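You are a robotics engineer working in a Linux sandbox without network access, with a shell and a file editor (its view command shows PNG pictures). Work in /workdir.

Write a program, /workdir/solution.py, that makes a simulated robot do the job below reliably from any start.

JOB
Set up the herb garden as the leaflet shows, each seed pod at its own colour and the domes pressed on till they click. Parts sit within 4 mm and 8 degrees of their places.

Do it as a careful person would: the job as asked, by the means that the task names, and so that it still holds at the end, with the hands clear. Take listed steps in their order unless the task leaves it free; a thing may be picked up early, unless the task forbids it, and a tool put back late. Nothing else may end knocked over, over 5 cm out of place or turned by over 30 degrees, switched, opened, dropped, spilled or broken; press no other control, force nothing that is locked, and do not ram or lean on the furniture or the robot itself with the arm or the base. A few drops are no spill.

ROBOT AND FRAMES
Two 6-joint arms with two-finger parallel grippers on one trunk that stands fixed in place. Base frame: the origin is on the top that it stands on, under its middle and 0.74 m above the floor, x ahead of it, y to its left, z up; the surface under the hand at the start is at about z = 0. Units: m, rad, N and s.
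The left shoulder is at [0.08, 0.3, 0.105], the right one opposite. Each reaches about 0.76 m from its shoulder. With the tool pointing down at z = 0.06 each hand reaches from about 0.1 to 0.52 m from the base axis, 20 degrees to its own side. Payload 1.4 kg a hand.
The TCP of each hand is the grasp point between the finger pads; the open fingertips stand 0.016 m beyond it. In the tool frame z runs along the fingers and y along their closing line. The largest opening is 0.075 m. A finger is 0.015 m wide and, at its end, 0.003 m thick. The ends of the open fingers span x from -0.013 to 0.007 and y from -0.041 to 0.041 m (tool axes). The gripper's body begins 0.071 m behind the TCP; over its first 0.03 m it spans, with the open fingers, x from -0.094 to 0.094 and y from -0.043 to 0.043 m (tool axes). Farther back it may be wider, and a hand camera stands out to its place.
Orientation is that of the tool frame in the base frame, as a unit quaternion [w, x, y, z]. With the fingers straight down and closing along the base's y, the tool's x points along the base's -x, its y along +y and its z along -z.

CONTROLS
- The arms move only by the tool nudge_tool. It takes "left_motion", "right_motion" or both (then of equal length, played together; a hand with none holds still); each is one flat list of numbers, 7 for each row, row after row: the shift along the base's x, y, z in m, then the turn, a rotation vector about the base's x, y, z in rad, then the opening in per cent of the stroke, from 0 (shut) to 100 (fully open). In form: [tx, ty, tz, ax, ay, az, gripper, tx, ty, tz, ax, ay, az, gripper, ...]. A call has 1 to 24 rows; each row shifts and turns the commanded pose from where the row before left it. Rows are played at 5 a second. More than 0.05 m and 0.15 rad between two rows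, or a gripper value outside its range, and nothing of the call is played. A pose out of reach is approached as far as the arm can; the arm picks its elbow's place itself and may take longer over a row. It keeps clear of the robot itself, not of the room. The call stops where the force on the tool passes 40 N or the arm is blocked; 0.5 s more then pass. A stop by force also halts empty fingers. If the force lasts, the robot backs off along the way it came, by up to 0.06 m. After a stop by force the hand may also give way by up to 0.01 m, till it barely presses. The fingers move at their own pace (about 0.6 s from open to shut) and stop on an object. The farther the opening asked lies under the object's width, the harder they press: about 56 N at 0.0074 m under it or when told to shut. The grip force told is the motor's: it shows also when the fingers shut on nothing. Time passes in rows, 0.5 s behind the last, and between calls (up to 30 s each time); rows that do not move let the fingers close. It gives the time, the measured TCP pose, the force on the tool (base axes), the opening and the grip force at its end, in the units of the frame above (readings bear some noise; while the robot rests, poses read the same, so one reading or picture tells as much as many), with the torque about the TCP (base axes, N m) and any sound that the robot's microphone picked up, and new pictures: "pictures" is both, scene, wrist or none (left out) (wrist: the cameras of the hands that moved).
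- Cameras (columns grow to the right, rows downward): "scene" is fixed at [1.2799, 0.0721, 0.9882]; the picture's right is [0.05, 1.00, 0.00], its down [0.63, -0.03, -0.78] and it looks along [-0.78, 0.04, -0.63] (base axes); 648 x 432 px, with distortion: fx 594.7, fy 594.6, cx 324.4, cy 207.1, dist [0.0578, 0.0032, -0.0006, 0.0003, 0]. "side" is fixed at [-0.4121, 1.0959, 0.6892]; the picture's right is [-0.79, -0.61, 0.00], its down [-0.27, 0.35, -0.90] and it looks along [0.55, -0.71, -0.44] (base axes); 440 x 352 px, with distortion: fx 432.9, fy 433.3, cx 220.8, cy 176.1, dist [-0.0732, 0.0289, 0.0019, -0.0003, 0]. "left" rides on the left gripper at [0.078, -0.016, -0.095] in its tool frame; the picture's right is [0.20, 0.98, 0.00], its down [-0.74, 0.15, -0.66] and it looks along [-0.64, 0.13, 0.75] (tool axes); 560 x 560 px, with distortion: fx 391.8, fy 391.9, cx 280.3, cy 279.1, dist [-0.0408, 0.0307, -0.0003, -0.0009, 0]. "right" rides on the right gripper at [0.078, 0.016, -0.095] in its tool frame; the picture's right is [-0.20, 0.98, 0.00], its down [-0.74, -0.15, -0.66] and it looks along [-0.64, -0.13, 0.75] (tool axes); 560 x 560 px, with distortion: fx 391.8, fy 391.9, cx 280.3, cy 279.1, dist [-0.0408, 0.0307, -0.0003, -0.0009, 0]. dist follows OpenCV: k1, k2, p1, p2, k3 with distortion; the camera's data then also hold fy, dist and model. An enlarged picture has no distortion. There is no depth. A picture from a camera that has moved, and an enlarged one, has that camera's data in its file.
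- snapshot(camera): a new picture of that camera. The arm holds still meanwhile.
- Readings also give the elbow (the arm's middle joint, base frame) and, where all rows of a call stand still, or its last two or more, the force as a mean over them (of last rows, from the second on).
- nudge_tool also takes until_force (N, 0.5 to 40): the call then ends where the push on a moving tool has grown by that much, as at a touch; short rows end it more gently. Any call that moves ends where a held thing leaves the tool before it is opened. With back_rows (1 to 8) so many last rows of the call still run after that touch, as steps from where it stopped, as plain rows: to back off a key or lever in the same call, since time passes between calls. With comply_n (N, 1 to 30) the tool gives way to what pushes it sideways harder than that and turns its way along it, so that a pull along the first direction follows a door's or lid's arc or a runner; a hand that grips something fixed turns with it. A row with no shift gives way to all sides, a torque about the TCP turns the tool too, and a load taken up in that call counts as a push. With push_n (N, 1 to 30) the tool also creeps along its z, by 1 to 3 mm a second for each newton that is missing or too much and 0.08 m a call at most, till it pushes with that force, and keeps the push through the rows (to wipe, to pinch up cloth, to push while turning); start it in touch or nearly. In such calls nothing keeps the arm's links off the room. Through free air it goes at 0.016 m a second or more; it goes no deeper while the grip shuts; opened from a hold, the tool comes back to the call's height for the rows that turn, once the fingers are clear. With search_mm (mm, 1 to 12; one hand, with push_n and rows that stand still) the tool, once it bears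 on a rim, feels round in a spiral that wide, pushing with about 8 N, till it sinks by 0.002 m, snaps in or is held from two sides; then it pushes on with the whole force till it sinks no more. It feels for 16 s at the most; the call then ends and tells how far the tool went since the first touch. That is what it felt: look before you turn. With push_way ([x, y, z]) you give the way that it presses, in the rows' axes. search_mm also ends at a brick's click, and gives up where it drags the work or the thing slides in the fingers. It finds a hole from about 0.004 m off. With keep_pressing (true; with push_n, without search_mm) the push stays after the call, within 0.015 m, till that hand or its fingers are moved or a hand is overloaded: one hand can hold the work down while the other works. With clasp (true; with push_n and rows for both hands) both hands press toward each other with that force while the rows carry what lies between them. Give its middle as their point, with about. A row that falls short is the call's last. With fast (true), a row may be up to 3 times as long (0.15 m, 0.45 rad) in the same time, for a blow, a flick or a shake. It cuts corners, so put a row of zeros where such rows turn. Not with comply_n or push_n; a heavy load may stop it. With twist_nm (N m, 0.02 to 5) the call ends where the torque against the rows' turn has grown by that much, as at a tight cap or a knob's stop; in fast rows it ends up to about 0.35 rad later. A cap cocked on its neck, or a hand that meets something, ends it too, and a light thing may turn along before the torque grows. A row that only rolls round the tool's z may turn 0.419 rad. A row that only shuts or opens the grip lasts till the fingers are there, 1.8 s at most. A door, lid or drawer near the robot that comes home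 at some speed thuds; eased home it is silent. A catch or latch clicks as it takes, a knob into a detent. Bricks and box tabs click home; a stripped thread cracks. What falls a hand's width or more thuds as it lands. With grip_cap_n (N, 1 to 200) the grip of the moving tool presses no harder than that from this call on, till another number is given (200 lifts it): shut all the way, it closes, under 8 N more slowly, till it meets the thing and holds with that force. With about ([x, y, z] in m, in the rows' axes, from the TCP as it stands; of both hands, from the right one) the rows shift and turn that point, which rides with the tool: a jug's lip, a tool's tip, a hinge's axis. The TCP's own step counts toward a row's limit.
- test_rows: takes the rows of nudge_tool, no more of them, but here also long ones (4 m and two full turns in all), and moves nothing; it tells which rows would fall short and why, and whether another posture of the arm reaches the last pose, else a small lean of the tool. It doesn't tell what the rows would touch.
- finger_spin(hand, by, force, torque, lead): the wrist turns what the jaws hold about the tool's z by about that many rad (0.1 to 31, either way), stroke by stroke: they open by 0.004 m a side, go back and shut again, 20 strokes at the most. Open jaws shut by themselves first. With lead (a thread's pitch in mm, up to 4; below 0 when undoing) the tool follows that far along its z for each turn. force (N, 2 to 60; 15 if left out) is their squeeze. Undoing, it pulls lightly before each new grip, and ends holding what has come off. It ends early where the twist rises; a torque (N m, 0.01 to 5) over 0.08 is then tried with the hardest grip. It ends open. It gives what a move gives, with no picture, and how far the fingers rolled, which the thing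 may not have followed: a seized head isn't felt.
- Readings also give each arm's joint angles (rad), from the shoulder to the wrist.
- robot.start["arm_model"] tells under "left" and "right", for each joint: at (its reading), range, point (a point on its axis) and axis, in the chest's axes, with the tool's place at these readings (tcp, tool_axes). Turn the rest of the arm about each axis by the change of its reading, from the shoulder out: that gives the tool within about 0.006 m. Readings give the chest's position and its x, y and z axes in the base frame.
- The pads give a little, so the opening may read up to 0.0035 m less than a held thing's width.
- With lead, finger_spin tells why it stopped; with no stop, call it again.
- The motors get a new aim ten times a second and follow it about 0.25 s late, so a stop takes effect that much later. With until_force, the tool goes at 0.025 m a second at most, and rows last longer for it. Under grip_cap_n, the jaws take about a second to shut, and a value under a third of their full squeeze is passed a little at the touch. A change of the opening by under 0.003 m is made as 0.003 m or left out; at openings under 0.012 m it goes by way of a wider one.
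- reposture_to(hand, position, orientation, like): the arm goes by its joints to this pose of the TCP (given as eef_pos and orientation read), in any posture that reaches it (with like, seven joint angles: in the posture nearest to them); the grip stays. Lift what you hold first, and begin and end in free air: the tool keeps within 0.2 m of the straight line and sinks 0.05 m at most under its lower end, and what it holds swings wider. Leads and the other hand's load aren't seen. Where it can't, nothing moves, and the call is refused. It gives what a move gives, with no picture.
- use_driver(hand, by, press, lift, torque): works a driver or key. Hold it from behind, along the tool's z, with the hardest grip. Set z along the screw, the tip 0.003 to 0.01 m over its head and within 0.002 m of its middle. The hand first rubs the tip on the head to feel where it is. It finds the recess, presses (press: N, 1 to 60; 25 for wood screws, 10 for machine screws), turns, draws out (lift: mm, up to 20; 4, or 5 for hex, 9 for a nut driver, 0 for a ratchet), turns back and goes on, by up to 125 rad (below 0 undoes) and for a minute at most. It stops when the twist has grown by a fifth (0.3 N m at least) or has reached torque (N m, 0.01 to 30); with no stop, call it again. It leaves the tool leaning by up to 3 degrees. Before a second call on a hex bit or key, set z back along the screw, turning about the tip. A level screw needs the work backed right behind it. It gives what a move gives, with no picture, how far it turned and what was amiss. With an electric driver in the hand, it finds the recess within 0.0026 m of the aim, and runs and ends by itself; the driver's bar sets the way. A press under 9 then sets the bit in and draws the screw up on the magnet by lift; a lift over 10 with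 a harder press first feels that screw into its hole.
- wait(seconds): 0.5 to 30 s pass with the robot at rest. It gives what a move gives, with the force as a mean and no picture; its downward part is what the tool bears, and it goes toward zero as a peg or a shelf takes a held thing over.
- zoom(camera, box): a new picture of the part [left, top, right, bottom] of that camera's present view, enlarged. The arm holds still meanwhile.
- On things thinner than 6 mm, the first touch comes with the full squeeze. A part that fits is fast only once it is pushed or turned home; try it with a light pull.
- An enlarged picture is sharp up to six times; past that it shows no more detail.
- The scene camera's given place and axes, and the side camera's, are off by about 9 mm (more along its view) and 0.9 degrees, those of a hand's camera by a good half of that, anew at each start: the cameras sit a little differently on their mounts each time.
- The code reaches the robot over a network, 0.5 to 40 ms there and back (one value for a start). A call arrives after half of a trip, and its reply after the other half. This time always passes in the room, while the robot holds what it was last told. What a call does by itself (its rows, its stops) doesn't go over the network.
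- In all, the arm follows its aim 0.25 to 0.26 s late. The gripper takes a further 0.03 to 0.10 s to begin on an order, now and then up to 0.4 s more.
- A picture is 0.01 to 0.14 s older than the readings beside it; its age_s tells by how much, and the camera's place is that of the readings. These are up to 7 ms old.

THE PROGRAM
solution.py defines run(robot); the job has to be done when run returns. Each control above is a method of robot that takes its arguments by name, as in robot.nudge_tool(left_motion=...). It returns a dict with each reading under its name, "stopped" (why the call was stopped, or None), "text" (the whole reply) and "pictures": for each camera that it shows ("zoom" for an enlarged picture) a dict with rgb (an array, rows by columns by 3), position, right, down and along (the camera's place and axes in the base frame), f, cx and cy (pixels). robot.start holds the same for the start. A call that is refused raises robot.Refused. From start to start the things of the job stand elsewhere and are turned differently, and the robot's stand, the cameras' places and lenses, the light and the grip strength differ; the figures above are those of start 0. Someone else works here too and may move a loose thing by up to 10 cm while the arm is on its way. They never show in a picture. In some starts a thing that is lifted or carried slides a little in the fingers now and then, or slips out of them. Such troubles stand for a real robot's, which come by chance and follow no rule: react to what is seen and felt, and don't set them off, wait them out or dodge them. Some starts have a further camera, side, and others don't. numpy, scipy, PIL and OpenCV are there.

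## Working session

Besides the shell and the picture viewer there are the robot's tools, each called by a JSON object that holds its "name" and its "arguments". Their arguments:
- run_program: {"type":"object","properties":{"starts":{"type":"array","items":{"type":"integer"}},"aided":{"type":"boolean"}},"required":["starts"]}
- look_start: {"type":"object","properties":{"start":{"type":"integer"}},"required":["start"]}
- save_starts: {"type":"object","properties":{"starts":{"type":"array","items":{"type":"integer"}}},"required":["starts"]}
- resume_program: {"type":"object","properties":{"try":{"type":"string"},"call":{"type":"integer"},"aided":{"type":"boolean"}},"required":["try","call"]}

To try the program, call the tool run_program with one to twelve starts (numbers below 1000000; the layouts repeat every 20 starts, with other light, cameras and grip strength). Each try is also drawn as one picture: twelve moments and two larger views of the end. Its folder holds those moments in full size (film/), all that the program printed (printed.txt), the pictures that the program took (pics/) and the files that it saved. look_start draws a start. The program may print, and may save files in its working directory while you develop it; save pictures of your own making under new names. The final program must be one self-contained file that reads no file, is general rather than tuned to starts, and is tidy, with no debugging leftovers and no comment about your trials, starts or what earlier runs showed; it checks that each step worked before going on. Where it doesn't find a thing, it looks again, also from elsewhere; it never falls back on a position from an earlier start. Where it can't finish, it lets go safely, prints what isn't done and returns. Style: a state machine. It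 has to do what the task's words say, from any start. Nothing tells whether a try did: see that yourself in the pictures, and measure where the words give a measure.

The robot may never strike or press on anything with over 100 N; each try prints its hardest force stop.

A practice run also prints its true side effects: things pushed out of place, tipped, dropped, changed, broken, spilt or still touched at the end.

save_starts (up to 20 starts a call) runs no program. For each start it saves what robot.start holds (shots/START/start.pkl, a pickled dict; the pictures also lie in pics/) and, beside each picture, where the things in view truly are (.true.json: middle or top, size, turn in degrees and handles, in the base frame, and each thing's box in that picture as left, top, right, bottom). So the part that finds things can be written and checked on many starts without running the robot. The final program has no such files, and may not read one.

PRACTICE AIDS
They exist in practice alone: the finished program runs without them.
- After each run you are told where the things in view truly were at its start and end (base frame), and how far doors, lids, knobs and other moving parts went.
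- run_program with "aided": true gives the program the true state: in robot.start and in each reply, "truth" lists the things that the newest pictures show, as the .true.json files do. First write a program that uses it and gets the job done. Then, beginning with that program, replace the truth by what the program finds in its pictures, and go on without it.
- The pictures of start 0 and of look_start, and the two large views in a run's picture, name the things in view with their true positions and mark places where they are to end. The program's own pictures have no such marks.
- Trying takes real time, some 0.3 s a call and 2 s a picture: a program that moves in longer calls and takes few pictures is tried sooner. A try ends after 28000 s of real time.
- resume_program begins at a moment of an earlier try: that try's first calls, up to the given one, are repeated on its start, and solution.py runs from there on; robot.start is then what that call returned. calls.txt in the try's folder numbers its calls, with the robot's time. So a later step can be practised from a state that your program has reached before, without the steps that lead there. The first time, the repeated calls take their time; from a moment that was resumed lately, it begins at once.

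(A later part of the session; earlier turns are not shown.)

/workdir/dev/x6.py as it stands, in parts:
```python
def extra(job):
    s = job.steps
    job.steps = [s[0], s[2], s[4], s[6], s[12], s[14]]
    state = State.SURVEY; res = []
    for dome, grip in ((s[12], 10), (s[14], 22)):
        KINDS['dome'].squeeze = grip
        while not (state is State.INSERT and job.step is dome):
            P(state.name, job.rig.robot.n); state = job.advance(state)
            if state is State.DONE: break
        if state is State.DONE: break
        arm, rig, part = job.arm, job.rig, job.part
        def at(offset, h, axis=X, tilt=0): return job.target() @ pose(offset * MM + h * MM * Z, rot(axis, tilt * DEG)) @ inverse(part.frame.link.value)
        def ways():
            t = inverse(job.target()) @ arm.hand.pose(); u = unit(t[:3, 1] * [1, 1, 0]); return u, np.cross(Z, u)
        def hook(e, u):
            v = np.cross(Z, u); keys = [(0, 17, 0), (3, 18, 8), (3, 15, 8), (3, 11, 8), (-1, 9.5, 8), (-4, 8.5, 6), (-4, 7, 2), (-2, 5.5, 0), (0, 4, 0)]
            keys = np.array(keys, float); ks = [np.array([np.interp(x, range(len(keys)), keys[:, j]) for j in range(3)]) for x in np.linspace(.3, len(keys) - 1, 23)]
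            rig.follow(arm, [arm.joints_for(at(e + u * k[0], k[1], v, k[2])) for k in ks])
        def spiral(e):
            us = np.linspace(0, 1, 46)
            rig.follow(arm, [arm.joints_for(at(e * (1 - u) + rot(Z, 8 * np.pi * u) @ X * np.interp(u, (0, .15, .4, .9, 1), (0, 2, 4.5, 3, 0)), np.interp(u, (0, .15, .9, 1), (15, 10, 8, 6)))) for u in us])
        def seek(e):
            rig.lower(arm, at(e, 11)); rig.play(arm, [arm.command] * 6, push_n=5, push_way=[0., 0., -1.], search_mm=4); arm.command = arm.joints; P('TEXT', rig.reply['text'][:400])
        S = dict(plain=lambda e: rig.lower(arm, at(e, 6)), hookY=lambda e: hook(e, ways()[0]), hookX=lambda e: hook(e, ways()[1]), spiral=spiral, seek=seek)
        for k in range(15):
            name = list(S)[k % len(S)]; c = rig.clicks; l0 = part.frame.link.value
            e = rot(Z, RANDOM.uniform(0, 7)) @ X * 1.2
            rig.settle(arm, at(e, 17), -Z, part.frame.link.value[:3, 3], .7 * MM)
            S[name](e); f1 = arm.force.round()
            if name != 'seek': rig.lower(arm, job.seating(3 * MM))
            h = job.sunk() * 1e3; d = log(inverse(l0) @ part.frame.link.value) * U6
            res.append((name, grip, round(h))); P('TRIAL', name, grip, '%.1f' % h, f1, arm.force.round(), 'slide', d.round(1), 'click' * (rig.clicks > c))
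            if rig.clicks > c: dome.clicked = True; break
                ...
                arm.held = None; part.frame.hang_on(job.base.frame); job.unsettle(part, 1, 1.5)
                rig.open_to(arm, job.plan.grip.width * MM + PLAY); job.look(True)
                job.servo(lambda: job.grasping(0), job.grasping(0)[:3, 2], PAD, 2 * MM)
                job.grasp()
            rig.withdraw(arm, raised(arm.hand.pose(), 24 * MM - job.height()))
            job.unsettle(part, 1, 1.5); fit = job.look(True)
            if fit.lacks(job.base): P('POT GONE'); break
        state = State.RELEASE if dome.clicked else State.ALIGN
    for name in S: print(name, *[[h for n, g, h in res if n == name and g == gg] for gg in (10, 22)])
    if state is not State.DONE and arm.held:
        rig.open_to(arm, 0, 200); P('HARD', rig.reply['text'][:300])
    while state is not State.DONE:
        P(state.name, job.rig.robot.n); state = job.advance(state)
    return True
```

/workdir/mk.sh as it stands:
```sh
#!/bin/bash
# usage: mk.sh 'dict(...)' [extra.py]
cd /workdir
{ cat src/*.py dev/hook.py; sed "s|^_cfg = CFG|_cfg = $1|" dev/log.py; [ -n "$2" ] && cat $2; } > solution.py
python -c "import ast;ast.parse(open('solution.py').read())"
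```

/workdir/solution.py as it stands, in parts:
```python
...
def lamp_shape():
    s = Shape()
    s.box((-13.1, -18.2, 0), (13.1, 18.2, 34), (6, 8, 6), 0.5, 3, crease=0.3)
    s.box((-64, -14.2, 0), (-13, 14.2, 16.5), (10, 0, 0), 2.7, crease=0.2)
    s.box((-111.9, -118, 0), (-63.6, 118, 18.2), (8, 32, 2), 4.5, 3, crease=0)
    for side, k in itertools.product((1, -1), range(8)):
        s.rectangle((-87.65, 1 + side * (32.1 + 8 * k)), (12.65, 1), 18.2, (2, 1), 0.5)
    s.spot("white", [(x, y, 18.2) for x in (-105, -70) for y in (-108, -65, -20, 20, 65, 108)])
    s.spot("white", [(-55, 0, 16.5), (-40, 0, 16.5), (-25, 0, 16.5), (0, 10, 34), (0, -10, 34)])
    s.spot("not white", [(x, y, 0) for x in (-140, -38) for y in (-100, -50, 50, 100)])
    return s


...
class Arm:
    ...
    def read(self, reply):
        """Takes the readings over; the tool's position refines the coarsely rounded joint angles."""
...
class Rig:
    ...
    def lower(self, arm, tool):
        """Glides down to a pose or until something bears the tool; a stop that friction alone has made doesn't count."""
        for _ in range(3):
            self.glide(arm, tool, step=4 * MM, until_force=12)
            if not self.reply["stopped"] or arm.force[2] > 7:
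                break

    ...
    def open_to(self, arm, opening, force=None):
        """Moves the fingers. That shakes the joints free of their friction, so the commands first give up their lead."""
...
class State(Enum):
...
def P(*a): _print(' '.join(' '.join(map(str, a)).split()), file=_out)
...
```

```bash
cd /workdir && cat src/g_world.py dev/log.py dev/hook.py dev/sum.py dev/domes.py
```

```text
# ----------------------------------------------------------------------------------------------
# Finding the things and keeping them in sight.

SURVEY_FLOOR = 0.16
WORK_AREA = np.array([0.12, -0.42, -2 * MM]), np.array([0.53, 0.7, 20 * MM])
# Where the left hand's camera looks, as x, y and roll; the right one mirrors it.
OUTLOOKS = ((0.33, 0.5, 60), (0.36, 0.3, 0), (0.28, 0.11, -90), (0.38, 0, -30), (0.24, -0.02, -30), (0.24, -0.17, -30))
WATCH_ROLL, WATCH_SLANT = 60 * DEG, 40 * DEG


class World:
    def __init__(self, robot):
        self.belief = Filter()
        self.rig = Rig(robot, self.belief)
        self.everything = [Thing(kind, spec.shape, Frame(self.belief, None, self.belief.add(np.eye(4), np.zeros(6))))
                           for kind, spec in KINDS.items() for _ in range(spec.count)]
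        self.tank = next(thing for thing in self.everything if thing.kind == "tank")
        self.label_votes = np.zeros((len(POT_HOLES), len(POD_COLOURS)))
        self.mirages = []    # kinds and places of what seemed a thing and was none
        self.bounds = ()     # two corners of where things have been seen on the table

    @property
    def things(self):
        """The things whose places are known."""
        lost = [thing.frame for thing in self.everything if not thing.found]
        return [thing for thing in self.everything if not any(thing.frame.hangs_on(frame) for frame in lost)]

    def on_tank(self, thing):
        return thing.frame.hangs_on(self.tank.frame)

    def lose(self, thing):
        thing.frame.hang_on(None)
        thing.found = False

    def taken(self):
        return Solids([(thing.frame.pose(), thing.shape) for thing in self.things])

    def note_bounds(self):
        points = [point for thing in self.things if thing.frame.parent is None for point in thing.points()]
        if points:
            self.bounds = np.min([*self.bounds, *points], axis=0), np.max([*self.bounds, *points], axis=0)

    def room(self, arm, without=None, floor=20 * MM, alone=True):
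        """The room that an arm has; alone, that is, once the other one is parked."""
        other = self.rig.other(arm)
        moving = [arm.hand] + ([without.frame] if without else [])
        things = [thing for thing in self.things if not any(thing.frame.hangs_on(frame) for frame in moving)]
        return Room(arm, things, other.placed_shapes(parking(other) if alone else other.joints), self.bounds or WORK_AREA, floor)

    def travel(self, arm, goal, **options):
        """Goes along a route; where a leg falls short, it makes up for that before the next one."""
        if margin(goal) < 0:
            raise Blocked
        legs = self.room(arm, alone=False, **options).route(goal)
        for leg in legs:
            self.rig.sweep(arm, *leg)
            if leg is not legs[-1] and np.linalg.norm((arm.hand.pose() - arm.tool_at(leg[-1]))[:3, 3]) > 8 * MM:
                self.rig.sweep(arm, leg[-1])

    def rise(self, arm, height):
        self.rig.sweep(arm, *self.room(arm).climb(arm.joints, height))

    def park(self, arm, **options):
        if not parked(arm):
            self.travel(arm, parking(arm), **options)

    def watch(self, arm, point):
        """Points an arm's camera at a place from the side, for as long as the other arm works there."""
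        q = self.room(arm, floor=0.1, alone=False).lookout(point, 0.25, WATCH_ROLL * arm.side, WATCH_SLANT)
        if q is not None:
            self.travel(arm, q)
            for each in self.rig.arms:
                self.belief.loosen(each.chain.link, np.full(6, 0.3 * DEG))

    def fit(self, view, things=None):
        things = self.things if things is None else things
        return Fit(self.belief, view, things, [thing for thing in self.things if thing not in things])

    def observe(self, view, *wanted):
        """Fits all things to a view. Wanted ones that fit poorly are also sought somewhat farther off."""
        before = self.belief.state()
        fit = self.fit(view)
        for thing, scale in itertools.product(wanted, (1, 2.2)):
            spec = KINDS[thing.kind]
            if fit.share(thing) and fit.support(thing) < spec.convincing:
                first = self.belief.state()
                self.belief.restore(before)
                held = any(thing.frame.parent is arm.hand for arm in self.rig.arms)
                self.belief.loosen(thing.frame.link, scale * spec.doubt(held, thing.frame.parent is None))
                loosened, second = self.belief.state(), self.fit(view)
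                if second.support(thing) > max(fit.support(thing) + 0.08, 0.9 * spec.convincing):
                    fit, before = second, loosened
                else:
                    self.belief.restore(first)
        for thing, sight in fit.seen.items():
            if thing.kind == "deck":
                self.read_labels(sight)
        return fit

    def read_labels(self, sight):
        layers = DIRECTIONS + np.array([COLOUR_NAMES.index(colour) for colour in POD_COLOURS])
        for spot, pixel in zip(sight.spots_shown, sight.pixels[len(sight.shown):]):
            if sight.thing.shape.colours[spot] == "label":
                hole = np.abs(np.array(POT_HOLES)[:, 1] * MM - sight.thing.shape.spots[spot, 1]).argmin()
                self.label_votes[hole] += sight.view.evidence(layers, pixel, 1.0)

    def label_colours(self):
        """The colours of the deck's labels, hole by hole."""
        votes = self.label_votes / np.maximum(self.label_votes.sum(1, keepdims=True), 1)
        return [POD_COLOURS[k] for k in linear_sum_assignment(-votes)[1]]

    def calibrate(self, arm):
        """Finds from the fingers in its picture how the hand's camera sits and what colour cast it has."""
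        view = self.rig.view(arm)
        Fit(self.belief, view, [Thing("gripper", gripper_shape(arm.width), arm.hand)])
        grey = np.median(view.rgb[2::4, 2::4][view.covered], axis=0) + 1
        arm.balance = GRIPPER_GREY * grey.mean() / grey

    @contextlib.contextmanager
    def glance(self, arm, point, distance, roll, floor=SURVEY_FLOOR):
        """Points the hand's camera at a place and gives a list with the view, which is empty if it can't get there."""
        q, views = self.room(arm, floor=floor).lookout(point, distance, roll), []
        if q is not None:
            self.park(self.rig.other(arm), floor=floor)
            self.travel(arm, q, floor=floor)
            views.append(self.rig.view(arm, keep=True))
        try:
            yield views
        finally:
            for view in views:
                self.belief.remove(view.camera.parent.link)

    def outlooks(self):
        return [(arm, np.array([x, y * arm.side, 0.03]), 0.36, roll * arm.side * DEG)
                for arm in self.rig.arms for x, y, roll in OUTLOOKS if y * arm.side > WORK_AREA[0][1]]

    def survey(self):
        """Looks the table over from above with both hands and finds what things these views show."""
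        for arm in self.rig.arms:
            self.rise(arm, 0.22)
            self.rig.sweep(arm, parking(arm))
            self.calibrate(arm)
        with contextlib.ExitStack() as glances:
            views = [view for outlook in self.outlooks() for view in glances.enter_context(self.glance(*outlook))]
            for kind in KINDS:
                self.discover(kind, views)

    def search(self, enough, near, hints, fallen):
        """Looks for the missing things, first around a place and then everywhere, until enough are found.

        hints are rows of a thing, a frame and a pose in it where that thing may well be.
        Things of the fallen kinds are also sought lying down."""
        tops = [thing.points()[:, 2].max() for thing in self.everything if self.on_tank(thing) and not self.tank.found]
        floor = max([SURVEY_FLOOR] + tops)
        arms = sorted(self.rig.arms, key=lambda arm: np.linalg.norm(arm.foot.pose()[:3, 3] - near) + 0.2 * bool(arm.held))
        outlooks = [(arm, near, 0.3, RANDOM.choice((-60, 0, 60)) * DEG) for arm in (arms[0], *arms)]
        outlooks += sorted(self.outlooks(), key=lambda outlook: np.linalg.norm(outlook[1] - near))
        for outlook in outlooks:
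            with self.glance(*outlook, floor) as views:
                for view in views:
                    self.review(view)
                    self.follow_up(hints, view)
                new = [thing for kind in KINDS for thing in self.discover(kind, views)]
                new += [thing for kind in fallen for thing in self.discover(kind, views, fallen=True)]
            for thing in new:
                self.confirm(thing, (outlook[0], self.rig.other(outlook[0])), floor)
            if views and enough():
                return
        self.mirages.clear()

    def follow_up(self, hints, view):
        for thing, parent, local in hints:
            middle = apply((parent.pose() if parent else np.eye(4)) @ local, thing.shape.extent()[0])
            if not thing.found and self.free_for(thing, middle):
                self.adopt(thing, parent, local, view, [view])

    def inspect(self, thing, arms, floor=0.1):
        """How well a look from a new side, by the first arm that gets one, bears a thing out; None if there is none."""
        for arm in arms:
            distance, roll = 0.16 + 1.5 * thing.shape.extent()[1], RANDOM.choice((-60, 60)) * DEG
            with self.glance(arm, thing.middle(), distance, roll, floor) as views:
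                for fit in [self.observe(view, thing) for view in views]:
                    if fit.share(thing) > 0.2:
                        return fit.support(thing)
        return None

    def confirm(self, thing, arms, floor):
        """Forgets a thing that one view has shown if a view from elsewhere does not bear it out."""
        middle, support = thing.middle(), self.inspect(thing, arms, floor)
        if support is not None and support < 0.8 * KINDS[thing.kind].convincing:
            self.mirages.append((thing.kind, middle))
            self.lose(thing)
            thing.frame.put(None, np.eye(4), np.zeros(6))

    def free_for(self, thing, middle):
        """Whether no other thing of its kind is known to be at this place."""
        return all(np.linalg.norm(other.middle() - middle) > 20 * MM for other in self.things if other.kind == thing.kind)

    def review(self, view):
        """Gives up the loose things that a view should show plainly and does not."""
        fit = self.observe(view)
        for thing in fit.missed:
            if thing.frame.parent is None and fit.share(thing) > 0.5:
                self.lose(thing)

    def discover(self, kind, views, fallen=False):
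        """Scans views for the missing things of a kind. Takes up and returns those that all the views bear out."""
        spec, taken = KINDS[kind], self.taken()
        missing = [thing for thing in self.everything if thing.kind == kind and not thing.found]
        candidates, new, tries = [], [], 6 + 2 * len(missing)
        for view, (rest, low, high) in itertools.product(views, self.haunts(kind, fallen) if missing else ()):
            scan = Scan(spec.shape, view, rest, spec.headings if abs(rest[2, 2]) > 0.99 else 2 * np.pi)
            candidates += [(score, inverse(view.camera.pose()) @ place, view, rest, (low[2] + high[2]) / 2)
                           for score, place in scan.best(low, high, taken, 2 + len(missing))]
        for _, seen, view, *resting in sorted(candidates, key=lambda item: -item[0]):
            middle = apply(view.camera.pose() @ seen, spec.shape.extent()[0])
            refuted = any(other == kind and np.linalg.norm(place - middle) < 12 * MM for other, place in self.mirages)
            if len(new) < len(missing) and tries and not refuted and self.taken().distance(middle[None])[0] > 4 * MM:
                tries -= 1
                if self.adopt(missing[len(new)], view.camera, seen, view, views, resting):
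                    new.append(missing[len(new)])
        return new

    def haunts(self, kind, fallen):
        """Rows of an attitude in which a kind of thing may rest and two corners of where it may do so."""
        spec, (low, high) = KINDS[kind], np.array(WORK_AREA)
        if spec.large:
            low[2] = high[2] = 0 if kind == "tank" else 12 * MM
        if not fallen:
            return [(np.eye(4), low, high)]
        rows = [(rest, low, high) for rest in spec.rests()]
        for deck in self.things:
            if deck.kind == "deck" and self.on_tank(deck) and not spec.large:
                corners = deck.points().min(0), deck.points().max(0)
                corners[0][2], corners[1][2] = deck.frame.pose()[2, 3] + np.array([2, 12]) * MM
                rows += [(rest, *corners) for rest in (np.eye(4), *spec.rests())]
        return rows

    def adopt(self, thing, parent, local, first, views, resting=None):
        """Takes a thing up at a pose in some frame, if a first view and then the others bear that out.

        resting is its attitude and the height of what it rests on."""
        belief, spec, frame, before = self.belief, KINDS[thing.kind], thing.frame, self.belief.state()
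        frame.put(parent, local, spread(7 if resting else 3, (3, 3, 4 if spec.headings else 0.1)))
        frame.hang_on(None)
        if resting:
            rest, height = resting
            place = frame.pose() @ inverse(rest)
            level = pose((*place[:2, 3], height), rot(Z, heading(place))) @ rest
            tilt = 0.4 if rest[2, 2] > 0.99 else 3
            frame.pin(None, level, spread((99, 99, 0.5 if thing is self.tank else 7), (tilt, tilt, 99)), rest)
        thing.found, evidence = True, []
        for view in sorted(views, key=lambda view: view is not first):
            fit = self.fit(view, [thing])
            if view is first and fit.support(thing) < spec.convincing:
                break
            evidence.append(fit.share(thing) * np.array([1, fit.support(thing), fit.tint(thing)]))
        share, support, tint = sum(evidence, np.zeros(3))
        thing.found = share > 0.35 and support > 0.7 * spec.convincing * share and tint > 0.2 * share
        if not thing.found:
            belief.restore(before)
        return thing.found


# ===== logging wrapper =====
import json
_cfg = CFG
def _hm(T): return np.r_[T[:3, 3] * 1e3, rotvec(T[:3, :3]) / DEG]
def _rep(fit, wanted=()):
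    return ' '.join(f"{'' if g is fit.seen else '!'}{t.kind.split()[0]}:{s.support()[0]*100:.0f}/{s.share*10:.0f}{'' if s.support()[1] > .3 else 'c%.0f' % (s.support()[1]*100)}" for g in (fit.seen, fit.missed) for t, s in g.items() if t in wanted or not wanted)
def _draw(fit):
    im = fit.view.rgb.copy()
    for group, c in ((fit.seen, (0, 255, 0)), (fit.missed, (255, 0, 0))):
        for s in group.values():
            for u, n in zip(s.pixels, s.normals):
                t = n[::-1] * [1, -1] * 1.2; cv2.line(im, tuple(((u - t) * 16).round().astype(int)), tuple(((u + t) * 16).round().astype(int)), c, 1, cv2.LINE_AA, 4)
    return im[::-1, ::-1] if im.shape[0] == im.shape[1] else im
_out = open('log.txt', 'w', buffering=1)
_print = print
def P(*a): _print(' '.join(' '.join(map(str, a)).split()), file=_out)
def print(*a, **k): P(*a); _print(*a, **k)
class Spy2(Spy):
    def __getattr__(s, name):
        def call(**kw):
            try: r = getattr(s.r, name)(**kw)
            except s.Refused as e: P('REFUSED', name, e); raise
            s.n += 1
            if r.get('truth'): s.__dict__['truth'] = r['truth']
            extra = [l for l in r['text'].split('\n') if l and not l.startswith(('left_', 'right_', 'time', 'chest')) and 'joints allow' not in l and 'stops so far' not in l]
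            if name not in ('snapshot', 'zoom'):
                opts = {k: v for k, v in kw.items() if not k.endswith('motion')}
                a = 'left' if 'left_motion' in kw else 'right'
                if extra or r['stopped'] or opts: P('#%d' % s.n, ' '.join(f'{k[:6]}={v}' for k, v in opts.items() if k != 'push_way'), ('!! ' if extra else '') + ' '.join(extra)[:160], 'F', np.array(r[a + '_wrist_force']).round().astype(int), 'w %.1f g %.0f' % (r[a + '_width'] * 1e3, r[a + '_grip_force']), 'z %.1f' % (r[a + '_eef_pos'][2] * 1e3))
            elif r.get('heard'): P('#%d' % s.n, '!! heard', r['heard'])
            return r
        return call
_observe = World.observe
def _obs(self, view, *wanted):
    fit = _observe(self, view, *wanted); j = _job[0]; n = self.rig.robot.n; msg = ''
    try:
        if j.part and j.part in self.things and j.plan and j.step and j.step.base and wanted:
            hand = inverse(j.arm.hand.pose()) @ j.part.frame.pose() @ j.plan.tool
            seat = inverse(j.target()) @ j.part.frame.pose()
            msg = 'hand ' + str(_hm(hand)) + (' seat ' + str(_hm(seat)) if np.hypot(*seat[:2, 3]) < .03 else '')
    except Exception as e: msg = repr(e)
    P('@%d' % n, _rep(fit, wanted), msg)
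    if _cfg.get('draw'): cv2.imwrite(f'o{n:04d}.jpg', _draw(fit)[:, :, ::-1], [cv2.IMWRITE_JPEG_QUALITY, 85])
    return fit
World.observe = _obs
_adopt = World.adopt
def _ad(self, thing, parent, local, first, views, resting=None):
    r = _adopt(self, thing, parent, local, first, views, resting)
    if r and _job[0].steps[0].part:
        P('adopt', thing.kind, 'scan' if resting else 'hint', _hm(thing.frame.pose()).round())
        if _cfg.get('draw'):
            st = self.belief.state(); cv2.imwrite(f'a{self.rig.robot.n:04d}_{thing.kind[:4]}.jpg', _draw(self.fit(first, [thing]))[:, :, ::-1]); self.belief.restore(st)
    return r
World.adopt = _ad
_settle = Rig.settle
def _set(self, arm, tool, onward, point, tolerance):
    F = Rig.follow; ms = []
    def f(s, *a, **k):
        r = F(s, *a, **k); ms.append(np.linalg.norm(np.cross(apply(arm.hand.pose(), point) - apply(tool, point), onward)) * 1e3); return r
    Rig.follow = f
    try: _settle(self, arm, tool, onward, point, tolerance)
    finally: Rig.follow = F; P('settle', np.array(ms))
Rig.settle = _set
_send = Rig.send; _mot = open('mot.txt', 'w', buffering=1)
def _sd(self, arm, commands, **o):
    q0, c0 = arm.joints, arm.command
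    try: return _send(self, arm, commands, **o)
    finally: _print(json.dumps(dict(n=self.robot.n, arm=arm.name, by=' '.join(sys._getframe(k).f_code.co_name for k in (3, 4)), o=list(o), q0=q0.round(5).tolist(), c0=c0.round(5).tolist(), c=np.round(commands, 5).tolist(), q=arm.joints.round(5).tolist(), way=arm.way.tolist(), F=arm.force.tolist(), held=arm.held and arm.held.kind, stop=bool(self.reply['stopped']))), file=_mot)
Rig.send = _sd
_job = [None]
def run(robot):
    if _cfg.get('load'):
        job, state, n = pickle.load(open(_cfg['load'], 'rb')); job.rig.robot = Spy2(robot, n); state = State[state]
        for a, b in zip(job.steps, leaflet()): a.seat = b.seat
        for t in job.world.everything: t.shape = KINDS[t.kind].shape
        for a in job.rig.arms: q = a.joints; a.read(robot.start); a.command = a.command + a.joints - q
    else:
        job, state = Job(Spy2(robot)), State.SURVEY
    if _cfg.get('only'): job.steps = [s for s in job.steps if s.kind in _cfg['only']]
    _job[0] = job; t0 = time.time()
    if 'extra' in globals() and extra(job): return
    while state is not State.DONE:
        n = job.rig.robot.n
        P(f"{state.name} n={n} t={job.rig.reply['time']:.0f} {job.step.kind if state is not State.CHOOSE else ''}", f'!! {type(job.trouble).__name__} {[a.kind for a in job.trouble.args if isinstance(a, Thing)]}' if state is State.RECOVER else '')
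        if state.name in _cfg.get('save', ('CHOOSE',)):
            tr, job.trouble = job.trouble, job.trouble and type(job.trouble)(*job.trouble.args)
            pickle.dump((job, state.name, n), open(f'j{n:04d}_{state.name}.pkl', 'wb'))
        if _cfg.get('stop') and state is State.CHOOSE and sum(s.part is not None for s in job.steps) >= _cfg['stop']: state = State.FINISH
        if _cfg.get('limit') and job.step.setbacks >= _cfg['limit'] and not job.arm.held: state = State.FINISH
        before = state; state = job.advance(state)
        if before is State.SURVEY: P(' | '.join(f"{t.kind} {np.r_[t.frame.pose()[:3, 3] * 1e3, heading(t.frame.pose()) / DEG].round().astype(int)}" for t in job.world.things))
        if state is State.REACH:
            a, b = job.part.frame.pose() @ job.plan.tool, job.plan.goal @ job.plan.tool
            P(f"plan {job.arm.name} {'' if job.base else 'STAGE'} cost {job.plan.cost:.1f} tilt {np.arccos(-a[2,2])/DEG:.0f} az {np.arctan2(-a[1,0],-a[0,0])/DEG:.0f}>{np.arctan2(-b[1,0],-b[0,0])/DEG:.0f} {job.plan.grip.point} from {(job.part.frame.pose()[:3,3]*1e3).round()}")
    P('labels', job.world.label_votes.round().astype(int).tolist())
    P('real', round(time.time() - t0))


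# ===== development hooks =====
import pickle, sys, types, time, os
np.set_printoptions(precision=1, suppress=True, linewidth=190)
U6 = np.array([1e3] * 3 + [57.3] * 3)
_m = sys.modules['sol'] = types.ModuleType('sol')
for _k, _v in list(globals().items()):
    if isinstance(_v, type) and _v.__module__ == Rig.__module__ and _k != 'Rig':
        setattr(_m, _k, _v); _v.__module__ = 'sol'
_m.Rig = Rig; Rig.__module__ = 'sol'
View.__getstate__ = lambda s: {**s.__dict__, 'maps': {}, 'tones': None, 'rgb': s.rgb if s.camera else s.rgb.shape}
def _setstate(s, d):
    s.__dict__.update(d); s.rgb = np.zeros(s.rgb, np.uint8) if isinstance(s.rgb, tuple) else s.rgb; View.__init__(s, dict(rgb=s.rgb, f=s.focal[0], fy=s.focal[1], cx=s.centre[0], cy=s.centre[1], dist=s.distortion), s.camera, getattr(s, 'balance', np.ones(3)), s.robot_solids)
View.__setstate__ = _setstate
Rig.__getstate__ = lambda s: {**s.__dict__, 'robot': None, 'reply': {k: v for k, v in s.reply.items() if k != 'pictures'}}
class Spy:
    def __init__(s, robot, n=0): s.r, s.n, s.start, s.Refused = robot, n, robot.start, robot.Refused
    def __getattr__(s, name):
        def call(**kw):
            r = getattr(s.r, name)(**kw); s.n += 1
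            if name not in ('snapshot', 'zoom'):
                extra = [l for l in r['text'].split('\n') if not l.startswith(('left_', 'right_', 'time', 'chest')) and 'joints allow' not in l]
                if extra or r['stopped']: print('   !!', s.n, r['stopped'], extra, {k: v for k, v in r.items() if not k.startswith(('left_', 'right_', 'time', 'chest', 'text', 'pictures', 'stopped', 'truth')) and 'joints allow' not in k})
            return r
        return call
import sys,glob,re,collections
for f in sorted(glob.glob(f'/workdir/runs/{sys.argv[1]}*/log.txt'),key=lambda f:int(re.search(r'start(\d+)',f)[1])):
    out=[];cur=None;seq=''
    def flush():
        if cur and seq not in('RGCAIrk','RGCAIrkPk'): out.append(f'{cur}@{n0}:{seq}')
    for l in open(f):
        m=re.match(r'([A-Z]+) n=(\d+) t=\d+ ?([^!\n]*)(!! (\w+) (.*))?',l)
        if not m or m[1] in('CHOOSE','SURVEY','FINISH'): continue
        k=m[3].strip()
        if k!=cur or (m[1]=='REACH' and re.search(r'Irk(Pk)*$',seq) and k in('pot','dome')): flush(); cur,seq,n0=k,'',m[2]
        seq+=dict(REACH='R',GRASP='G',CARRY='C',ALIGN='A',INSERT='I',RELEASE='r',CHECK='k',PRESS='P',FIND='f').get(m[1]) or f"[{m[5]}{re.sub(r'[^a-z]','',m[6])}]"
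    flush(); T=open(f).read()
    print(f.split('/')[-2],' '.join(out),'|',(re.findall(r'(Not done.*|set up)',T) or ['??'])[0])
import sys,glob,re
for f in sorted(glob.glob(f'/workdir/runs/{sys.argv[1]}*/log.txt')):
    st=k='';o=''
    for l in open(f):
        m=re.match(r'([A-Z]+) n=(\d+) t=\d+ ?([^!\n]*)',l)
        if m:
            st,k=m[1],m[3].strip()
            if k==sys.argv[2] and st in('REACH','INSERT','CHECK','PRESS','RECOVER'): o+={'REACH':f'\n   @{m[2]}','INSERT':' I','CHECK':' k','PRESS':' P','RECOVER':' !!'}[st]
        elif k==sys.argv[2] and st in('INSERT','CHECK','PRESS'):
            m=re.search(r'seat \[(.*)\]',l)
            if m and st!='PRESS':
                v=list(map(float,m[1].split())); o+=' %.0f/%.1f/%.0f°'%(v[2],(v[0]**2+v[1]**2)**.5,(v[3]**2+v[4]**2)**.5)+('?' if '!'+k.split()[0] in l else '')
            m=re.search(r'push_n=(\d+)',l)
            if m: o+=f' {m[1]}N'+('*' if 'snap' in l else '')
    print(f.split('/')[-2],o)
```

```bash
cd /workdir && python - <<'E'
s=open('dev/x6.py').read()
s=s.replace("((s[12], 10), (s[14], 22))","((s[12], 3), (s[14], 6))")
s=s.replace("S = dict(plain=lambda e: rig.lower(arm, at(e, 6)), hookY=lambda e: hook(e, ways()[0]), hookX=lambda e: hook(e, ways()[1]), spiral=spiral, seek=seek)","S = dict(plain=lambda e: rig.lower(arm, at(e, 6)), hookY=lambda e: hook(e, ways()[0]))")
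s=s.replace("range(15)","range(8)").replace("for gg in (10, 22)","for gg in (3, 6)")
s=s.replace("""    if state is not State.DONE and arm.held:
        rig.open_to(arm, 0, 200); P('HARD', rig.reply['text'][:300])
""","")
open('dev/x7.py','w').write(s)
E
./mk.sh "dict(draw=1,save=(),limit=8)" dev/x7.py; grep -n "HARD" solution.py
```

```text
(no output)
```

{"name": "run_program", "arguments": {"starts": [18,3,15,7,10]}}

```text
start 18: the program ran to its end; ended at 1024 s after 631 calls; force stops 0; side effects: none; picture: runs/030_start18/film.png
truly, at the start (base frame, m): herb garden tank middle [0.365, 0.159, 0.053], turned -96.0 degrees; water pump middle [0.463, -0.06, 0.043], turned -90.0 degrees; growing deck middle [0.323, 0.409, 0.03], turned -3.0 degrees; water gauge middle [0.463, -0.15, 0.039], turned -90.0 degrees; net pot middle [0.385, -0.042, 0.033], turned -90.0 degrees; basil seed pod middle [0.309, -0.166, 0.036], turned -90.0 degrees; net pot middle [0.385, -0.104, 0.033], turned -90.0 degrees; thyme seed pod middle [0.309, -0.042, 0.036], turned -90.0 degrees; net pot middle [0.385, -0.166, 0.033], turned -90.0 degrees; dill seed pod middle [0.309, -0.228, 0.036], turned -90.0 degrees; net pot middle [0.385, -0.228, 0.033], turned -90.0 degrees; chive seed pod middle [0.309, -0.104, 0.036], turned -90.0 degrees; lamp post middle [0.463, -0.228, 0.077], turned -90.0 degrees; grow lamp middle [0.33, 0.543, 0.033], turned 177.0 degrees; pod dome middle [0.235, -0.042, 0.037], turned -90.0 degrees; pod dome middle [0.235, -0.104, 0.037], turned -90.0 degrees
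truly, at the end (base frame, m): herb garden tank middle [0.365, 0.159, 0.053], turned -96.0 degrees; water pump middle [0.463, -0.06, 0.043], turned -90.0 degrees; growing deck middle [0.352, 0.16, 0.08], turned -96.0 degrees; water gauge middle [0.463, -0.15, 0.039], turned -90.0 degrees; net pot middle [0.345, 0.255, 0.059], turned -26.0 degrees; basil seed pod middle [0.309, -0.166, 0.036], turned -90.0 degrees; net pot middle [0.332, 0.129, 0.059], turned -57.0 degrees; thyme seed pod middle [0.309, -0.042, 0.036], turned -90.0 degrees; net pot middle [0.266, 0.445, 0.045], turned -2.0 degrees; dill seed pod middle [0.309, -0.228, 0.036], turned -90.0 degrees; net pot middle [0.385, -0.228, 0.033], turned -90.0 degrees; chive seed pod middle [0.309, -0.104, 0.036], turned -90.0 degrees; lamp post middle [0.463, -0.228, 0.077], turned -90.0 degrees; grow lamp middle [0.33, 0.543, 0.033], turned 177.0 degrees; pod dome middle [0.345, 0.255, 0.097], turned -20.0 degrees; pod dome middle [0.269, -0.076, 0.037], turned -57.0 degrees
plain [10, 3, 7, 6] [3]
hookY [5, 6, 6, 8] []
Not done: pot, dome

start 3: the program ran to its end; ended at 566 s after 365 calls; force stops 0; side effects: none; picture: runs/030_start3/film.png
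truly, at the start (base frame, m): herb garden tank middle [0.33, 0.153, 0.053], turned -92.0 degrees; water pump middle [0.463, -0.06, 0.043], turned -90.0 degrees; growing deck middle [0.317, 0.369, 0.03], turned 1.0 degrees; water gauge middle [0.463, -0.15, 0.039], turned -90.0 degrees; net pot middle [0.385, -0.042, 0.033], turned -90.0 degrees; basil seed pod middle [0.309, -0.166, 0.036], turned -90.0 degrees; net pot middle [0.385, -0.104, 0.033], turned -90.0 degrees; thyme seed pod middle [0.309, -0.042, 0.036], turned -90.0 degrees; net pot middle [0.385, -0.166, 0.033], turned -90.0 degrees; dill seed pod middle [0.309, -0.228, 0.036], turned -90.0 degrees; net pot middle [0.385, -0.228, 0.033], turned -90.0 degrees; chive seed pod middle [0.309, -0.104, 0.036], turned -90.0 degrees; lamp post middle [0.463, -0.228, 0.077], turned -90.0 degrees; grow lamp middle [0.316, 0.503, 0.033], turned -179.0 degrees; pod dome middle [0.235, -0.042, 0.037], turned -90.0 degrees; pod dome middle [0.235, -0.104, 0.037], turned -90.0 degrees
truly, at the end (base frame, m): herb garden tank middle [0.33, 0.153, 0.053], turned -92.0 degrees; water pump middle [0.463, -0.06, 0.043], turned -90.0 degrees; growing deck middle [0.316, 0.153, 0.08], turned -92.0 degrees; water gauge middle [0.463, -0.15, 0.039], turned -90.0 degrees; net pot middle [0.303, 0.248, 0.059], turned -20.0 degrees; basil seed pod middle [0.309, -0.166, 0.036], turned -90.0 degrees; net pot middle [0.299, 0.12, 0.059], turned -85.0 degrees; thyme seed pod middle [0.309, -0.042, 0.036], turned -90.0 degrees; net pot middle [0.385, -0.166, 0.033], turned -90.0 degrees; dill seed pod middle [0.309, -0.228, 0.036], turned -90.0 degrees; net pot middle [0.385, -0.228, 0.033], turned -90.0 degrees; chive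 seed pod middle [0.309, -0.104, 0.036], turned -90.0 degrees; lamp post middle [0.463, -0.228, 0.077], turned -90.0 degrees; grow lamp middle [0.316, 0.503, 0.033], turned -179.0 degrees; pod dome middle [0.303, 0.248, 0.097], turned -32.0 degrees; pod dome middle [0.299, 0.12, 0.097], turned -32.0 degrees
plain [8, 10, 2, 3] [5, 0, 11, 9]
hookY [2, 4, 8, 4] [2, 3, 2, 2]
The herb garden is set up.

start 15: the program ran to its end; ended at 1003 s after 645 calls; force stops 0; side effects: none; picture: runs/030_start15/film.png
truly, at the start (base frame, m): herb garden tank middle [0.312, 0.158, 0.053], turned -89.0 degrees; water pump middle [0.463, -0.06, 0.043], turned -90.0 degrees; growing deck middle [0.324, 0.385, 0.03], turned 0.0 degrees; water gauge middle [0.463, -0.15, 0.039], turned -90.0 degrees; net pot middle [0.385, -0.042, 0.033], turned -90.0 degrees; basil seed pod middle [0.309, -0.166, 0.036], turned -90.0 degrees; net pot middle [0.385, -0.104, 0.033], turned -90.0 degrees; thyme seed pod middle [0.309, -0.042, 0.036], turned -90.0 degrees; net pot middle [0.385, -0.166, 0.033], turned -90.0 degrees; dill seed pod middle [0.309, -0.228, 0.036], turned -90.0 degrees; net pot middle [0.385, -0.228, 0.033], turned -90.0 degrees; chive seed pod middle [0.309, -0.104, 0.036], turned -90.0 degrees; lamp post middle [0.463, -0.228, 0.077], turned -90.0 degrees; grow lamp middle [0.324, 0.519, 0.033], turned -180.0 degrees; pod dome middle [0.235, -0.042, 0.037], turned -90.0 degrees; pod dome middle [0.235, -0.104, 0.037], turned -90.0 degrees
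truly, at the end (base frame, m): herb garden tank middle [0.312, 0.158, 0.053], turned -89.0 degrees; water pump middle [0.463, -0.06, 0.043], turned -90.0 degrees; growing deck middle [0.297, 0.159, 0.08], turned -89.0 degrees; water gauge middle [0.463, -0.15, 0.039], turned -90.0 degrees; net pot middle [0.279, 0.253, 0.059], turned -89.0 degrees; basil seed pod middle [0.309, -0.166, 0.036], turned -90.0 degrees; net pot middle [0.281, 0.126, 0.059], turned -55.0 degrees; thyme seed pod middle [0.309, -0.042, 0.036], turned -90.0 degrees; net pot middle [0.396, -0.154, 0.032], turned -55.0 degrees; dill seed pod middle [0.309, -0.228, 0.036], turned -90.0 degrees; net pot middle [0.379, -0.234, 0.035], turned -45.0 degrees; chive seed pod middle [0.309, -0.104, 0.036], turned -90.0 degrees; lamp post middle [0.463, -0.228, 0.077], turned -90.0 degrees; grow lamp middle [0.324, 0.519, 0.033], turned -180.0 degrees; pod dome middle [0.279, 0.253, 0.097], turned -31.0 degrees; pod dome middle [0.234, -0.102, 0.037], turned -90.0 degrees
plain [2, 8, 5, 10] [3, 9, 9, 2]
hookY [2, 5, 5, 9] [10, 9, 1, 1]
Not done: pot, dome

start 7: the program ran to its end; ended at 461 s after 287 calls; force stops 0; side effects: none; picture: runs/030_start7/film.png
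truly, at the start (base frame, m): herb garden tank middle [0.349, 0.16, 0.053], turned -90.0 degrees; water pump middle [0.463, -0.06, 0.043], turned -90.0 degrees; growing deck middle [0.325, 0.407, 0.03], turned 2.0 degrees; water gauge middle [0.463, -0.15, 0.039], turned -90.0 degrees; net pot middle [0.385, -0.042, 0.033], turned -90.0 degrees; basil seed pod middle [0.309, -0.166, 0.036], turned -90.0 degrees; net pot middle [0.385, -0.104, 0.033], turned -90.0 degrees; thyme seed pod middle [0.309, -0.042, 0.036], turned -90.0 degrees; net pot middle [0.385, -0.166, 0.033], turned -90.0 degrees; dill seed pod middle [0.309, -0.228, 0.036], turned -90.0 degrees; net pot middle [0.385, -0.228, 0.033], turned -90.0 degrees; chive seed pod middle [0.309, -0.104, 0.036], turned -90.0 degrees; lamp post middle [0.463, -0.228, 0.077], turned -90.0 degrees; grow lamp middle [0.32, 0.541, 0.033], turned -178.0 degrees; pod dome middle [0.235, -0.042, 0.037], turned -90.0 degrees; pod dome middle [0.235, -0.104, 0.037], turned -90.0 degrees
truly, at the end (base frame, m): herb garden tank middle [0.349, 0.16, 0.053], turned -90.0 degrees; water pump middle [0.463, -0.06, 0.043], turned -90.0 degrees; growing deck middle [0.335, 0.159, 0.08], turned -90.0 degrees; water gauge middle [0.463, -0.15, 0.039], turned -90.0 degrees; net pot middle [0.318, 0.255, 0.059], turned -88.0 degrees; basil seed pod middle [0.309, -0.166, 0.036], turned -90.0 degrees; net pot middle [0.319, 0.126, 0.059], turned -79.0 degrees; thyme seed pod middle [0.309, -0.042, 0.036], turned -90.0 degrees; net pot middle [0.385, -0.166, 0.033], turned -90.0 degrees; dill seed pod middle [0.309, -0.228, 0.036], turned -90.0 degrees; net pot middle [0.385, -0.228, 0.033], turned -90.0 degrees; chive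 seed pod middle [0.309, -0.104, 0.036], turned -90.0 degrees; lamp post middle [0.463, -0.228, 0.077], turned -90.0 degrees; grow lamp middle [0.32, 0.542, 0.033], turned -178.0 degrees; pod dome middle [0.318, 0.255, 0.097], turned -14.0 degrees; pod dome middle [0.319, 0.126, 0.097], turned -31.0 degrees
plain [4] [5, 3, 10, 3]
hookY [] [2, 2, 0, 5]
The herb garden is set up.

start 10: the program ran to its end; ended at 980 s after 610 calls; force stops 0; side effects: none; picture: runs/030_start10/film.png
truly, at the start (base frame, m): herb garden tank middle [0.353, 0.152, 0.053], turned -87.0 degrees; water pump middle [0.463, -0.06, 0.043], turned -90.0 degrees; growing deck middle [0.321, 0.406, 0.03], turned -4.0 degrees; water gauge middle [0.463, -0.15, 0.039], turned -90.0 degrees; net pot middle [0.385, -0.042, 0.033], turned -90.0 degrees; basil seed pod middle [0.309, -0.166, 0.036], turned -90.0 degrees; net pot middle [0.385, -0.104, 0.033], turned -90.0 degrees; thyme seed pod middle [0.309, -0.042, 0.036], turned -90.0 degrees; net pot middle [0.385, -0.166, 0.033], turned -90.0 degrees; dill seed pod middle [0.309, -0.228, 0.036], turned -90.0 degrees; net pot middle [0.385, -0.228, 0.033], turned -90.0 degrees; chive seed pod middle [0.309, -0.104, 0.036], turned -90.0 degrees; lamp post middle [0.463, -0.228, 0.077], turned -90.0 degrees; grow lamp middle [0.329, 0.54, 0.033], turned 176.0 degrees; pod dome middle [0.235, -0.042, 0.037], turned -90.0 degrees; pod dome middle [0.235, -0.104, 0.037], turned -90.0 degrees
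truly, at the end (base frame, m): herb garden tank middle [0.353, 0.152, 0.053], turned -87.0 degrees; water pump middle [0.463, -0.06, 0.043], turned -90.0 degrees; growing deck middle [0.34, 0.151, 0.08], turned -87.0 degrees; water gauge middle [0.463, -0.15, 0.039], turned -90.0 degrees; net pot middle [0.319, 0.245, 0.059], turned -89.0 degrees; basil seed pod middle [0.309, -0.166, 0.036], turned -90.0 degrees; net pot middle [0.324, 0.118, 0.059], turned -67.0 degrees; thyme seed pod middle [0.309, -0.042, 0.036], turned -90.0 degrees; net pot middle [0.414, -0.157, 0.034], turned -88.0 degrees; dill seed pod middle [0.309, -0.228, 0.036], turned -90.0 degrees; net pot middle [0.265, 0.44, 0.045], turned 70.0 degrees; chive seed pod middle [0.309, -0.104, 0.036], turned -90.0 degrees; lamp post middle [0.463, -0.228, 0.077], turned -90.0 degrees; grow lamp middle [0.329, 0.54, 0.033], turned 176.0 degrees; pod dome middle [0.319, 0.245, 0.097], turned -28.0 degrees; pod dome middle [0.234, -0.103, 0.037], turned -91.0 degrees
plain [4, 4, 4, 4] [9]
hookY [1, 1, 1, 1] [9]
Not done: pot, dome
```

```bash
cd /workdir; for s in 18 3 15 7 10; do echo == $s; grep -n "TRIAL\|POT GONE\|RECOVER" runs/030_start$s/log.txt | cut -c1-150; done
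```

```text
== 18
97:TRIAL plain 3 10.1 [4. 0. 3.] [0. 1. 5.] slide [-0.1 0.1 0.9 1. 1. -0. ]
102:TRIAL hookY 3 5.3 [ 2. -1. 2.] [5. 1. 1.] slide [-0.1 0.1 0.3 -0. 0.1 -0. ]
108:TRIAL plain 3 2.7 [ 3. -1. 1.] [0. 1. 2.] slide [ 0.1 0.1 0.3 0. -0.4 -0. ]
113:TRIAL hookY 3 5.7 [ 0. -1. 2.] [ 1. -1. -0.] slide [-0. 0.1 0.1 -0.1 -0.2 -0. ]
119:TRIAL plain 3 6.5 [0. 0. 1.] [ 4. -0. 1.] slide [-0. 0.2 0.2 0. -0.3 -0. ]
124:TRIAL hookY 3 5.9 [ 1. -2. 3.] [-0. -1. -1.] slide [-0. 0.3 0.3 0.2 -0.4 0. ]
130:TRIAL plain 3 5.5 [0. 1. 2.] [ 3. -1. 1.] slide [-0.1 0.3 0.4 0.1 -0.3 -0. ]
135:TRIAL hookY 3 8.0 [-3. -0. -0.] [-1. -0. -3.] slide [-0.2 0.1 2.6 -1.2 -1.6 0. ]
166:RECOVER 257
191:TRIAL plain 6 3.0 [ 4. -1. 2.] [-0. -1. 2.] slide [ 0.1 -0.1 0.1 -0.1 -0.2 -0. ]
193:POT GONE
198:RECOVER 307
405:RECOVER 604
410:RECOVER 613
414:RECOVER 618
== 3
95:TRIAL plain 3 7.8 [1. 1. 2.] [ 4. -1. 1.] slide [-0. 0.3 1.6 -2.1 -2.4 0. ]
100:TRIAL hookY 3 2.1 [ 1. -0. 2.] [0. 0. 2.] slide [-0. 0.2 0.2 0.3 -0.1 -0. ]
106:TRIAL plain 3 9.8 [ 4. -2. 8.] [ 3. -2. 8.] slide [ 0.7 0. -0. 2.2 -0. 0. ]
111:TRIAL hookY 3 4.4 [ 0. -1. 3.] [ 4. -2. 1.] slide [-0. 0.1 0.2 0.1 -0.2 -0. ]
117:TRIAL plain 3 2.3 [4. 1. 2.] [ 0. -1. 3.] slide [ 0.2 -0.1 -0.2 -0. -0.1 0. ]
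122:TRIAL hookY 3 7.7 [ 0. -1. 3.] [4. 1. 0.] slide [-0.1 0.9 2.8 -2.6 -3.8 -0. ]
128:TRIAL plain 3 3.5 [0. 1. 2.] [ 0. -1. 4.] slide [ 0. -0. -0.1 -0.1 0.1 0. ]
139:TRIAL hookY 3 4.0 [-1. -1. 2.] [3. 1. 0.] slide [ 0.1 -0. -0.2 -0.1 0. -0. ]
183:TRIAL plain 6 4.6 [0. 1. 1.] [0. 2. 2.] slide [ 0.1 -0. -0.1 0. -0.3 0. ]
188:TRIAL hookY 6 2.0 [ 4. -2. 1.] [1. 0. 2.] slide [ 0.1 -0.1 -0.1 -0. -0.2 -0. ]
194:TRIAL plain 6 0.2 [ 3. -4. 2.] [-2. 1. 1.] slide [ 0.1 -0. -0.3 0. -0.1 0. ]
199:TRIAL hookY 6 3.0 [ 4. -2. 2.] [ 0. -0. 2.] slide [ 0.1 -0.1 0. -0.1 -0.1 0. ]
205:TRIAL plain 6 10.5 [ 4. -2. 3.] [2. 0. 9.] slide [-0.1 0.1 -0.2 0.6 0.4 0. ]
210:TRIAL hookY 6 2.2 [ 3. -3. 1.] [-0. 1. -0.] slide [ 0.1 -0. -0. 0. -0.1 0. ]
216:TRIAL plain 6 9.5 [ 2. -2. 6.] [ 2. -3. 9.] slide [ 0.3 -0. 0.7 -0.5 -1. 0. ]
221:TRIAL hookY 6 2.4 [ 3. -4. 1.] [-1. -1. 2.] slide [ 0.1 0. -0.2 0. -0.3 0. ]
== 15
15:RECOVER 51
112:TRIAL plain 3 2.5 [ 3. -0. 2.] [0. 0. 1.] slide [-0. 0.2 0.3 0.1 -0.1 -0. ]
117:TRIAL hookY 3 1.6 [ 2. -2. 2.] [-3. 2. 1.] slide [ 0.1 0.3 0.2 0.4 -0.2 -0. ]
123:TRIAL plain 3 8.1 [-0. 1. 2.] [ 3. -0. 2.] slide [-0.1 0.2 2. -4.2 -1.9 -0. ]
128:TRIAL hookY 3 4.5 [-2. -0. 2.] [ 1. -1. 3.] slide [-0. 0.1 0.1 0.2 0. 0. ]
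134:TRIAL plain 3 4.6 [ 0. -0. 2.] [-0. 0. 4.] slide [ 0.1 -0.1 0.2 0.1 -0. -0. ]
139:TRIAL hookY 3 4.8 [-2. -0. 3.] [-4. 2. 0.] slide [-0.1 0. 0.4 0. 0.4 -0. ]
145:TRIAL plain 3 9.7 [4. 1. 1.] [-0. 1. 4.] slide [-0.3 1.1 3.1 -1. -2.1 -0. ]
150:TRIAL hookY 3 8.8 [ 0. -1. 4.] [-0. -0. 3.] slide [ 0.4 0. 5.5 1.4 0.6 -0. ]
192:TRIAL plain 6 3.4 [ 1. -2. 1.] [1. 2. 3.] slide [-0. 0.1 0.3 -0.1 -0.2 -0. ]
197:TRIAL hookY 6 9.5 [ 2. -3. 3.] [ 0. -0. 7.] slide [-0. 0.1 0.6 -0.6 -0.4 -0. ]
203:TRIAL plain 6 9.1 [ 4. -1. 2.] [-0. -2. 3.] slide [ 0.2 0.1 3.4 -5.9 -5.1 -0. ]
208:TRIAL hookY 6 8.8 [ 2. -1. 1.] [0. 2. 7.] slide [-0.1 -0.2 0.5 0.1 0.5 0. ]
214:TRIAL plain 6 9.4 [ 3. -2. 10.] [ 3. -2. 3.] slide [ 0.3 0.4 -1.4 7.5 4.1 0. ]
219:TRIAL hookY 6 0.7 [ 2. -3. 2.] [2. 0. 2.] slide [-0.1 -0.2 0.3 -0.2 0.4 -0. ]
225:TRIAL plain 6 2.4 [1. 1. 4.] [-0. 1. 1.] slide [ 0.1 -0.1 0. -0.1 -0.1 -0. ]
230:TRIAL hookY 6 0.7 [ 2. -3. 0.] [ 2. -1. 2.] slide [ 0. 0.2 0.1 0. -0.1 -0. ]
232:POT GONE
237:RECOVER 348
283:RECOVER 415
287:RECOVER 423
292:RECOVER 429
342:RECOVER 515
390:RECOVER 593
== 7
89:TRIAL plain 3 4.0 [ 5. -2. 2.] [ 1. -1. 3.] slide [-0. 0.1 0.2 -0. -0.1 0. ]
91:POT GONE
130:TRIAL plain 6 4.9 [ 4. -2. 2.] [ 1. -0. 2.] slide [ 0. -0. -0. -0. -0. 0.]
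135:TRIAL hookY 6 2.1 [ 4. -3. 1.] [-2. 0. -0.] slide [ 0.1 -0.1 0.1 0. -0.2 0. ]
141:TRIAL plain 6 2.6 [ 5. -2. 2.] [ 1. -1. 1.] slide [ 0.1 0. -0.1 0.1 -0.2 0. ]
146:TRIAL hookY 6 1.9 [ 5. -2. 2.] [-1. 1. 0.] slide [ 0.1 0.1 0. 0.1 -0.3 0. ]
152:TRIAL plain 6 10.4 [ 5. -3. 4.] [ 4. -1. 9.] slide [-0.1 0. 0.1 -0.1 0.2 0. ]
157:TRIAL hookY 6 0.5 [ 5. -3. 1.] [ 2. -1. 1.] slide [ 0.1 -0.1 0. 0.1 -0.3 0. ]
163:TRIAL plain 6 3.1 [ 2. -1. 6.] [ 2. -1. 2.] slide [ 0.1 -0.3 0.4 -0.3 -0.1 0. ]
168:TRIAL hookY 6 4.6 [ 3. -1. 1.] [-3. 2. -2.] slide [ 0.3 -0.5 0.1 -0.4 -0.2 0. ]
170:POT GONE
== 10
93:TRIAL plain 3 4.1 [ 3. -0. 2.] [ 0. -0. 2.] slide [ 0.1 0.1 0.3 0. -0.2 -0. ]
98:TRIAL hookY 3 0.7 [ 4. -2. 2.] [-2. 1. 2.] slide [ 0.1 0.2 1. 0.2 -0.4 0. ]
104:TRIAL plain 3 4.3 [0. 2. 2.] [ 4. -1. 2.] slide [ 0.2 -0.1 -0.9 0.2 0.1 0. ]
109:TRIAL hookY 3 1.1 [ 4. -2. 2.] [-2. 2. -2.] slide [-0. 0.2 0.3 0. -0.2 -0. ]
115:TRIAL plain 3 4.4 [ 1. -1. 4.] [1. 1. 1.] slide [ 0.1 -0.4 0.5 -0.6 0.1 0. ]
120:TRIAL hookY 3 1.3 [ 2. -2. 2.] [-0. 1. 3.] slide [ 0.1 0.2 -0.2 0. -0.4 -0. ]
126:TRIAL plain 3 4.4 [0. 1. 2.] [3. 0. 2.] slide [ 0.2 0.1 0. 0.1 -0.4 0. ]
131:TRIAL hookY 3 1.2 [ 1. -1. -0.] [-3. 0. 2.] slide [ 0.1 0.1 0.1 0. -0.3 0. ]
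176:TRIAL plain 6 8.9 [ 4. -2. 8.] [ 4. -3. 4.] slide [ 0.1 -0. 0.1 -0.1 -0.2 0. ]
181:TRIAL hookY 6 9.5 [ 4. -2. 4.] [-0. -0. 5.] slide [-0.1 0.2 0.7 -0.4 -0.5 0. ]
183:POT GONE
188:RECOVER 266
258:RECOVER 369
273:RECOVER 390
408:RECOVER 585
412:RECOVER 592
416:RECOVER 597
```

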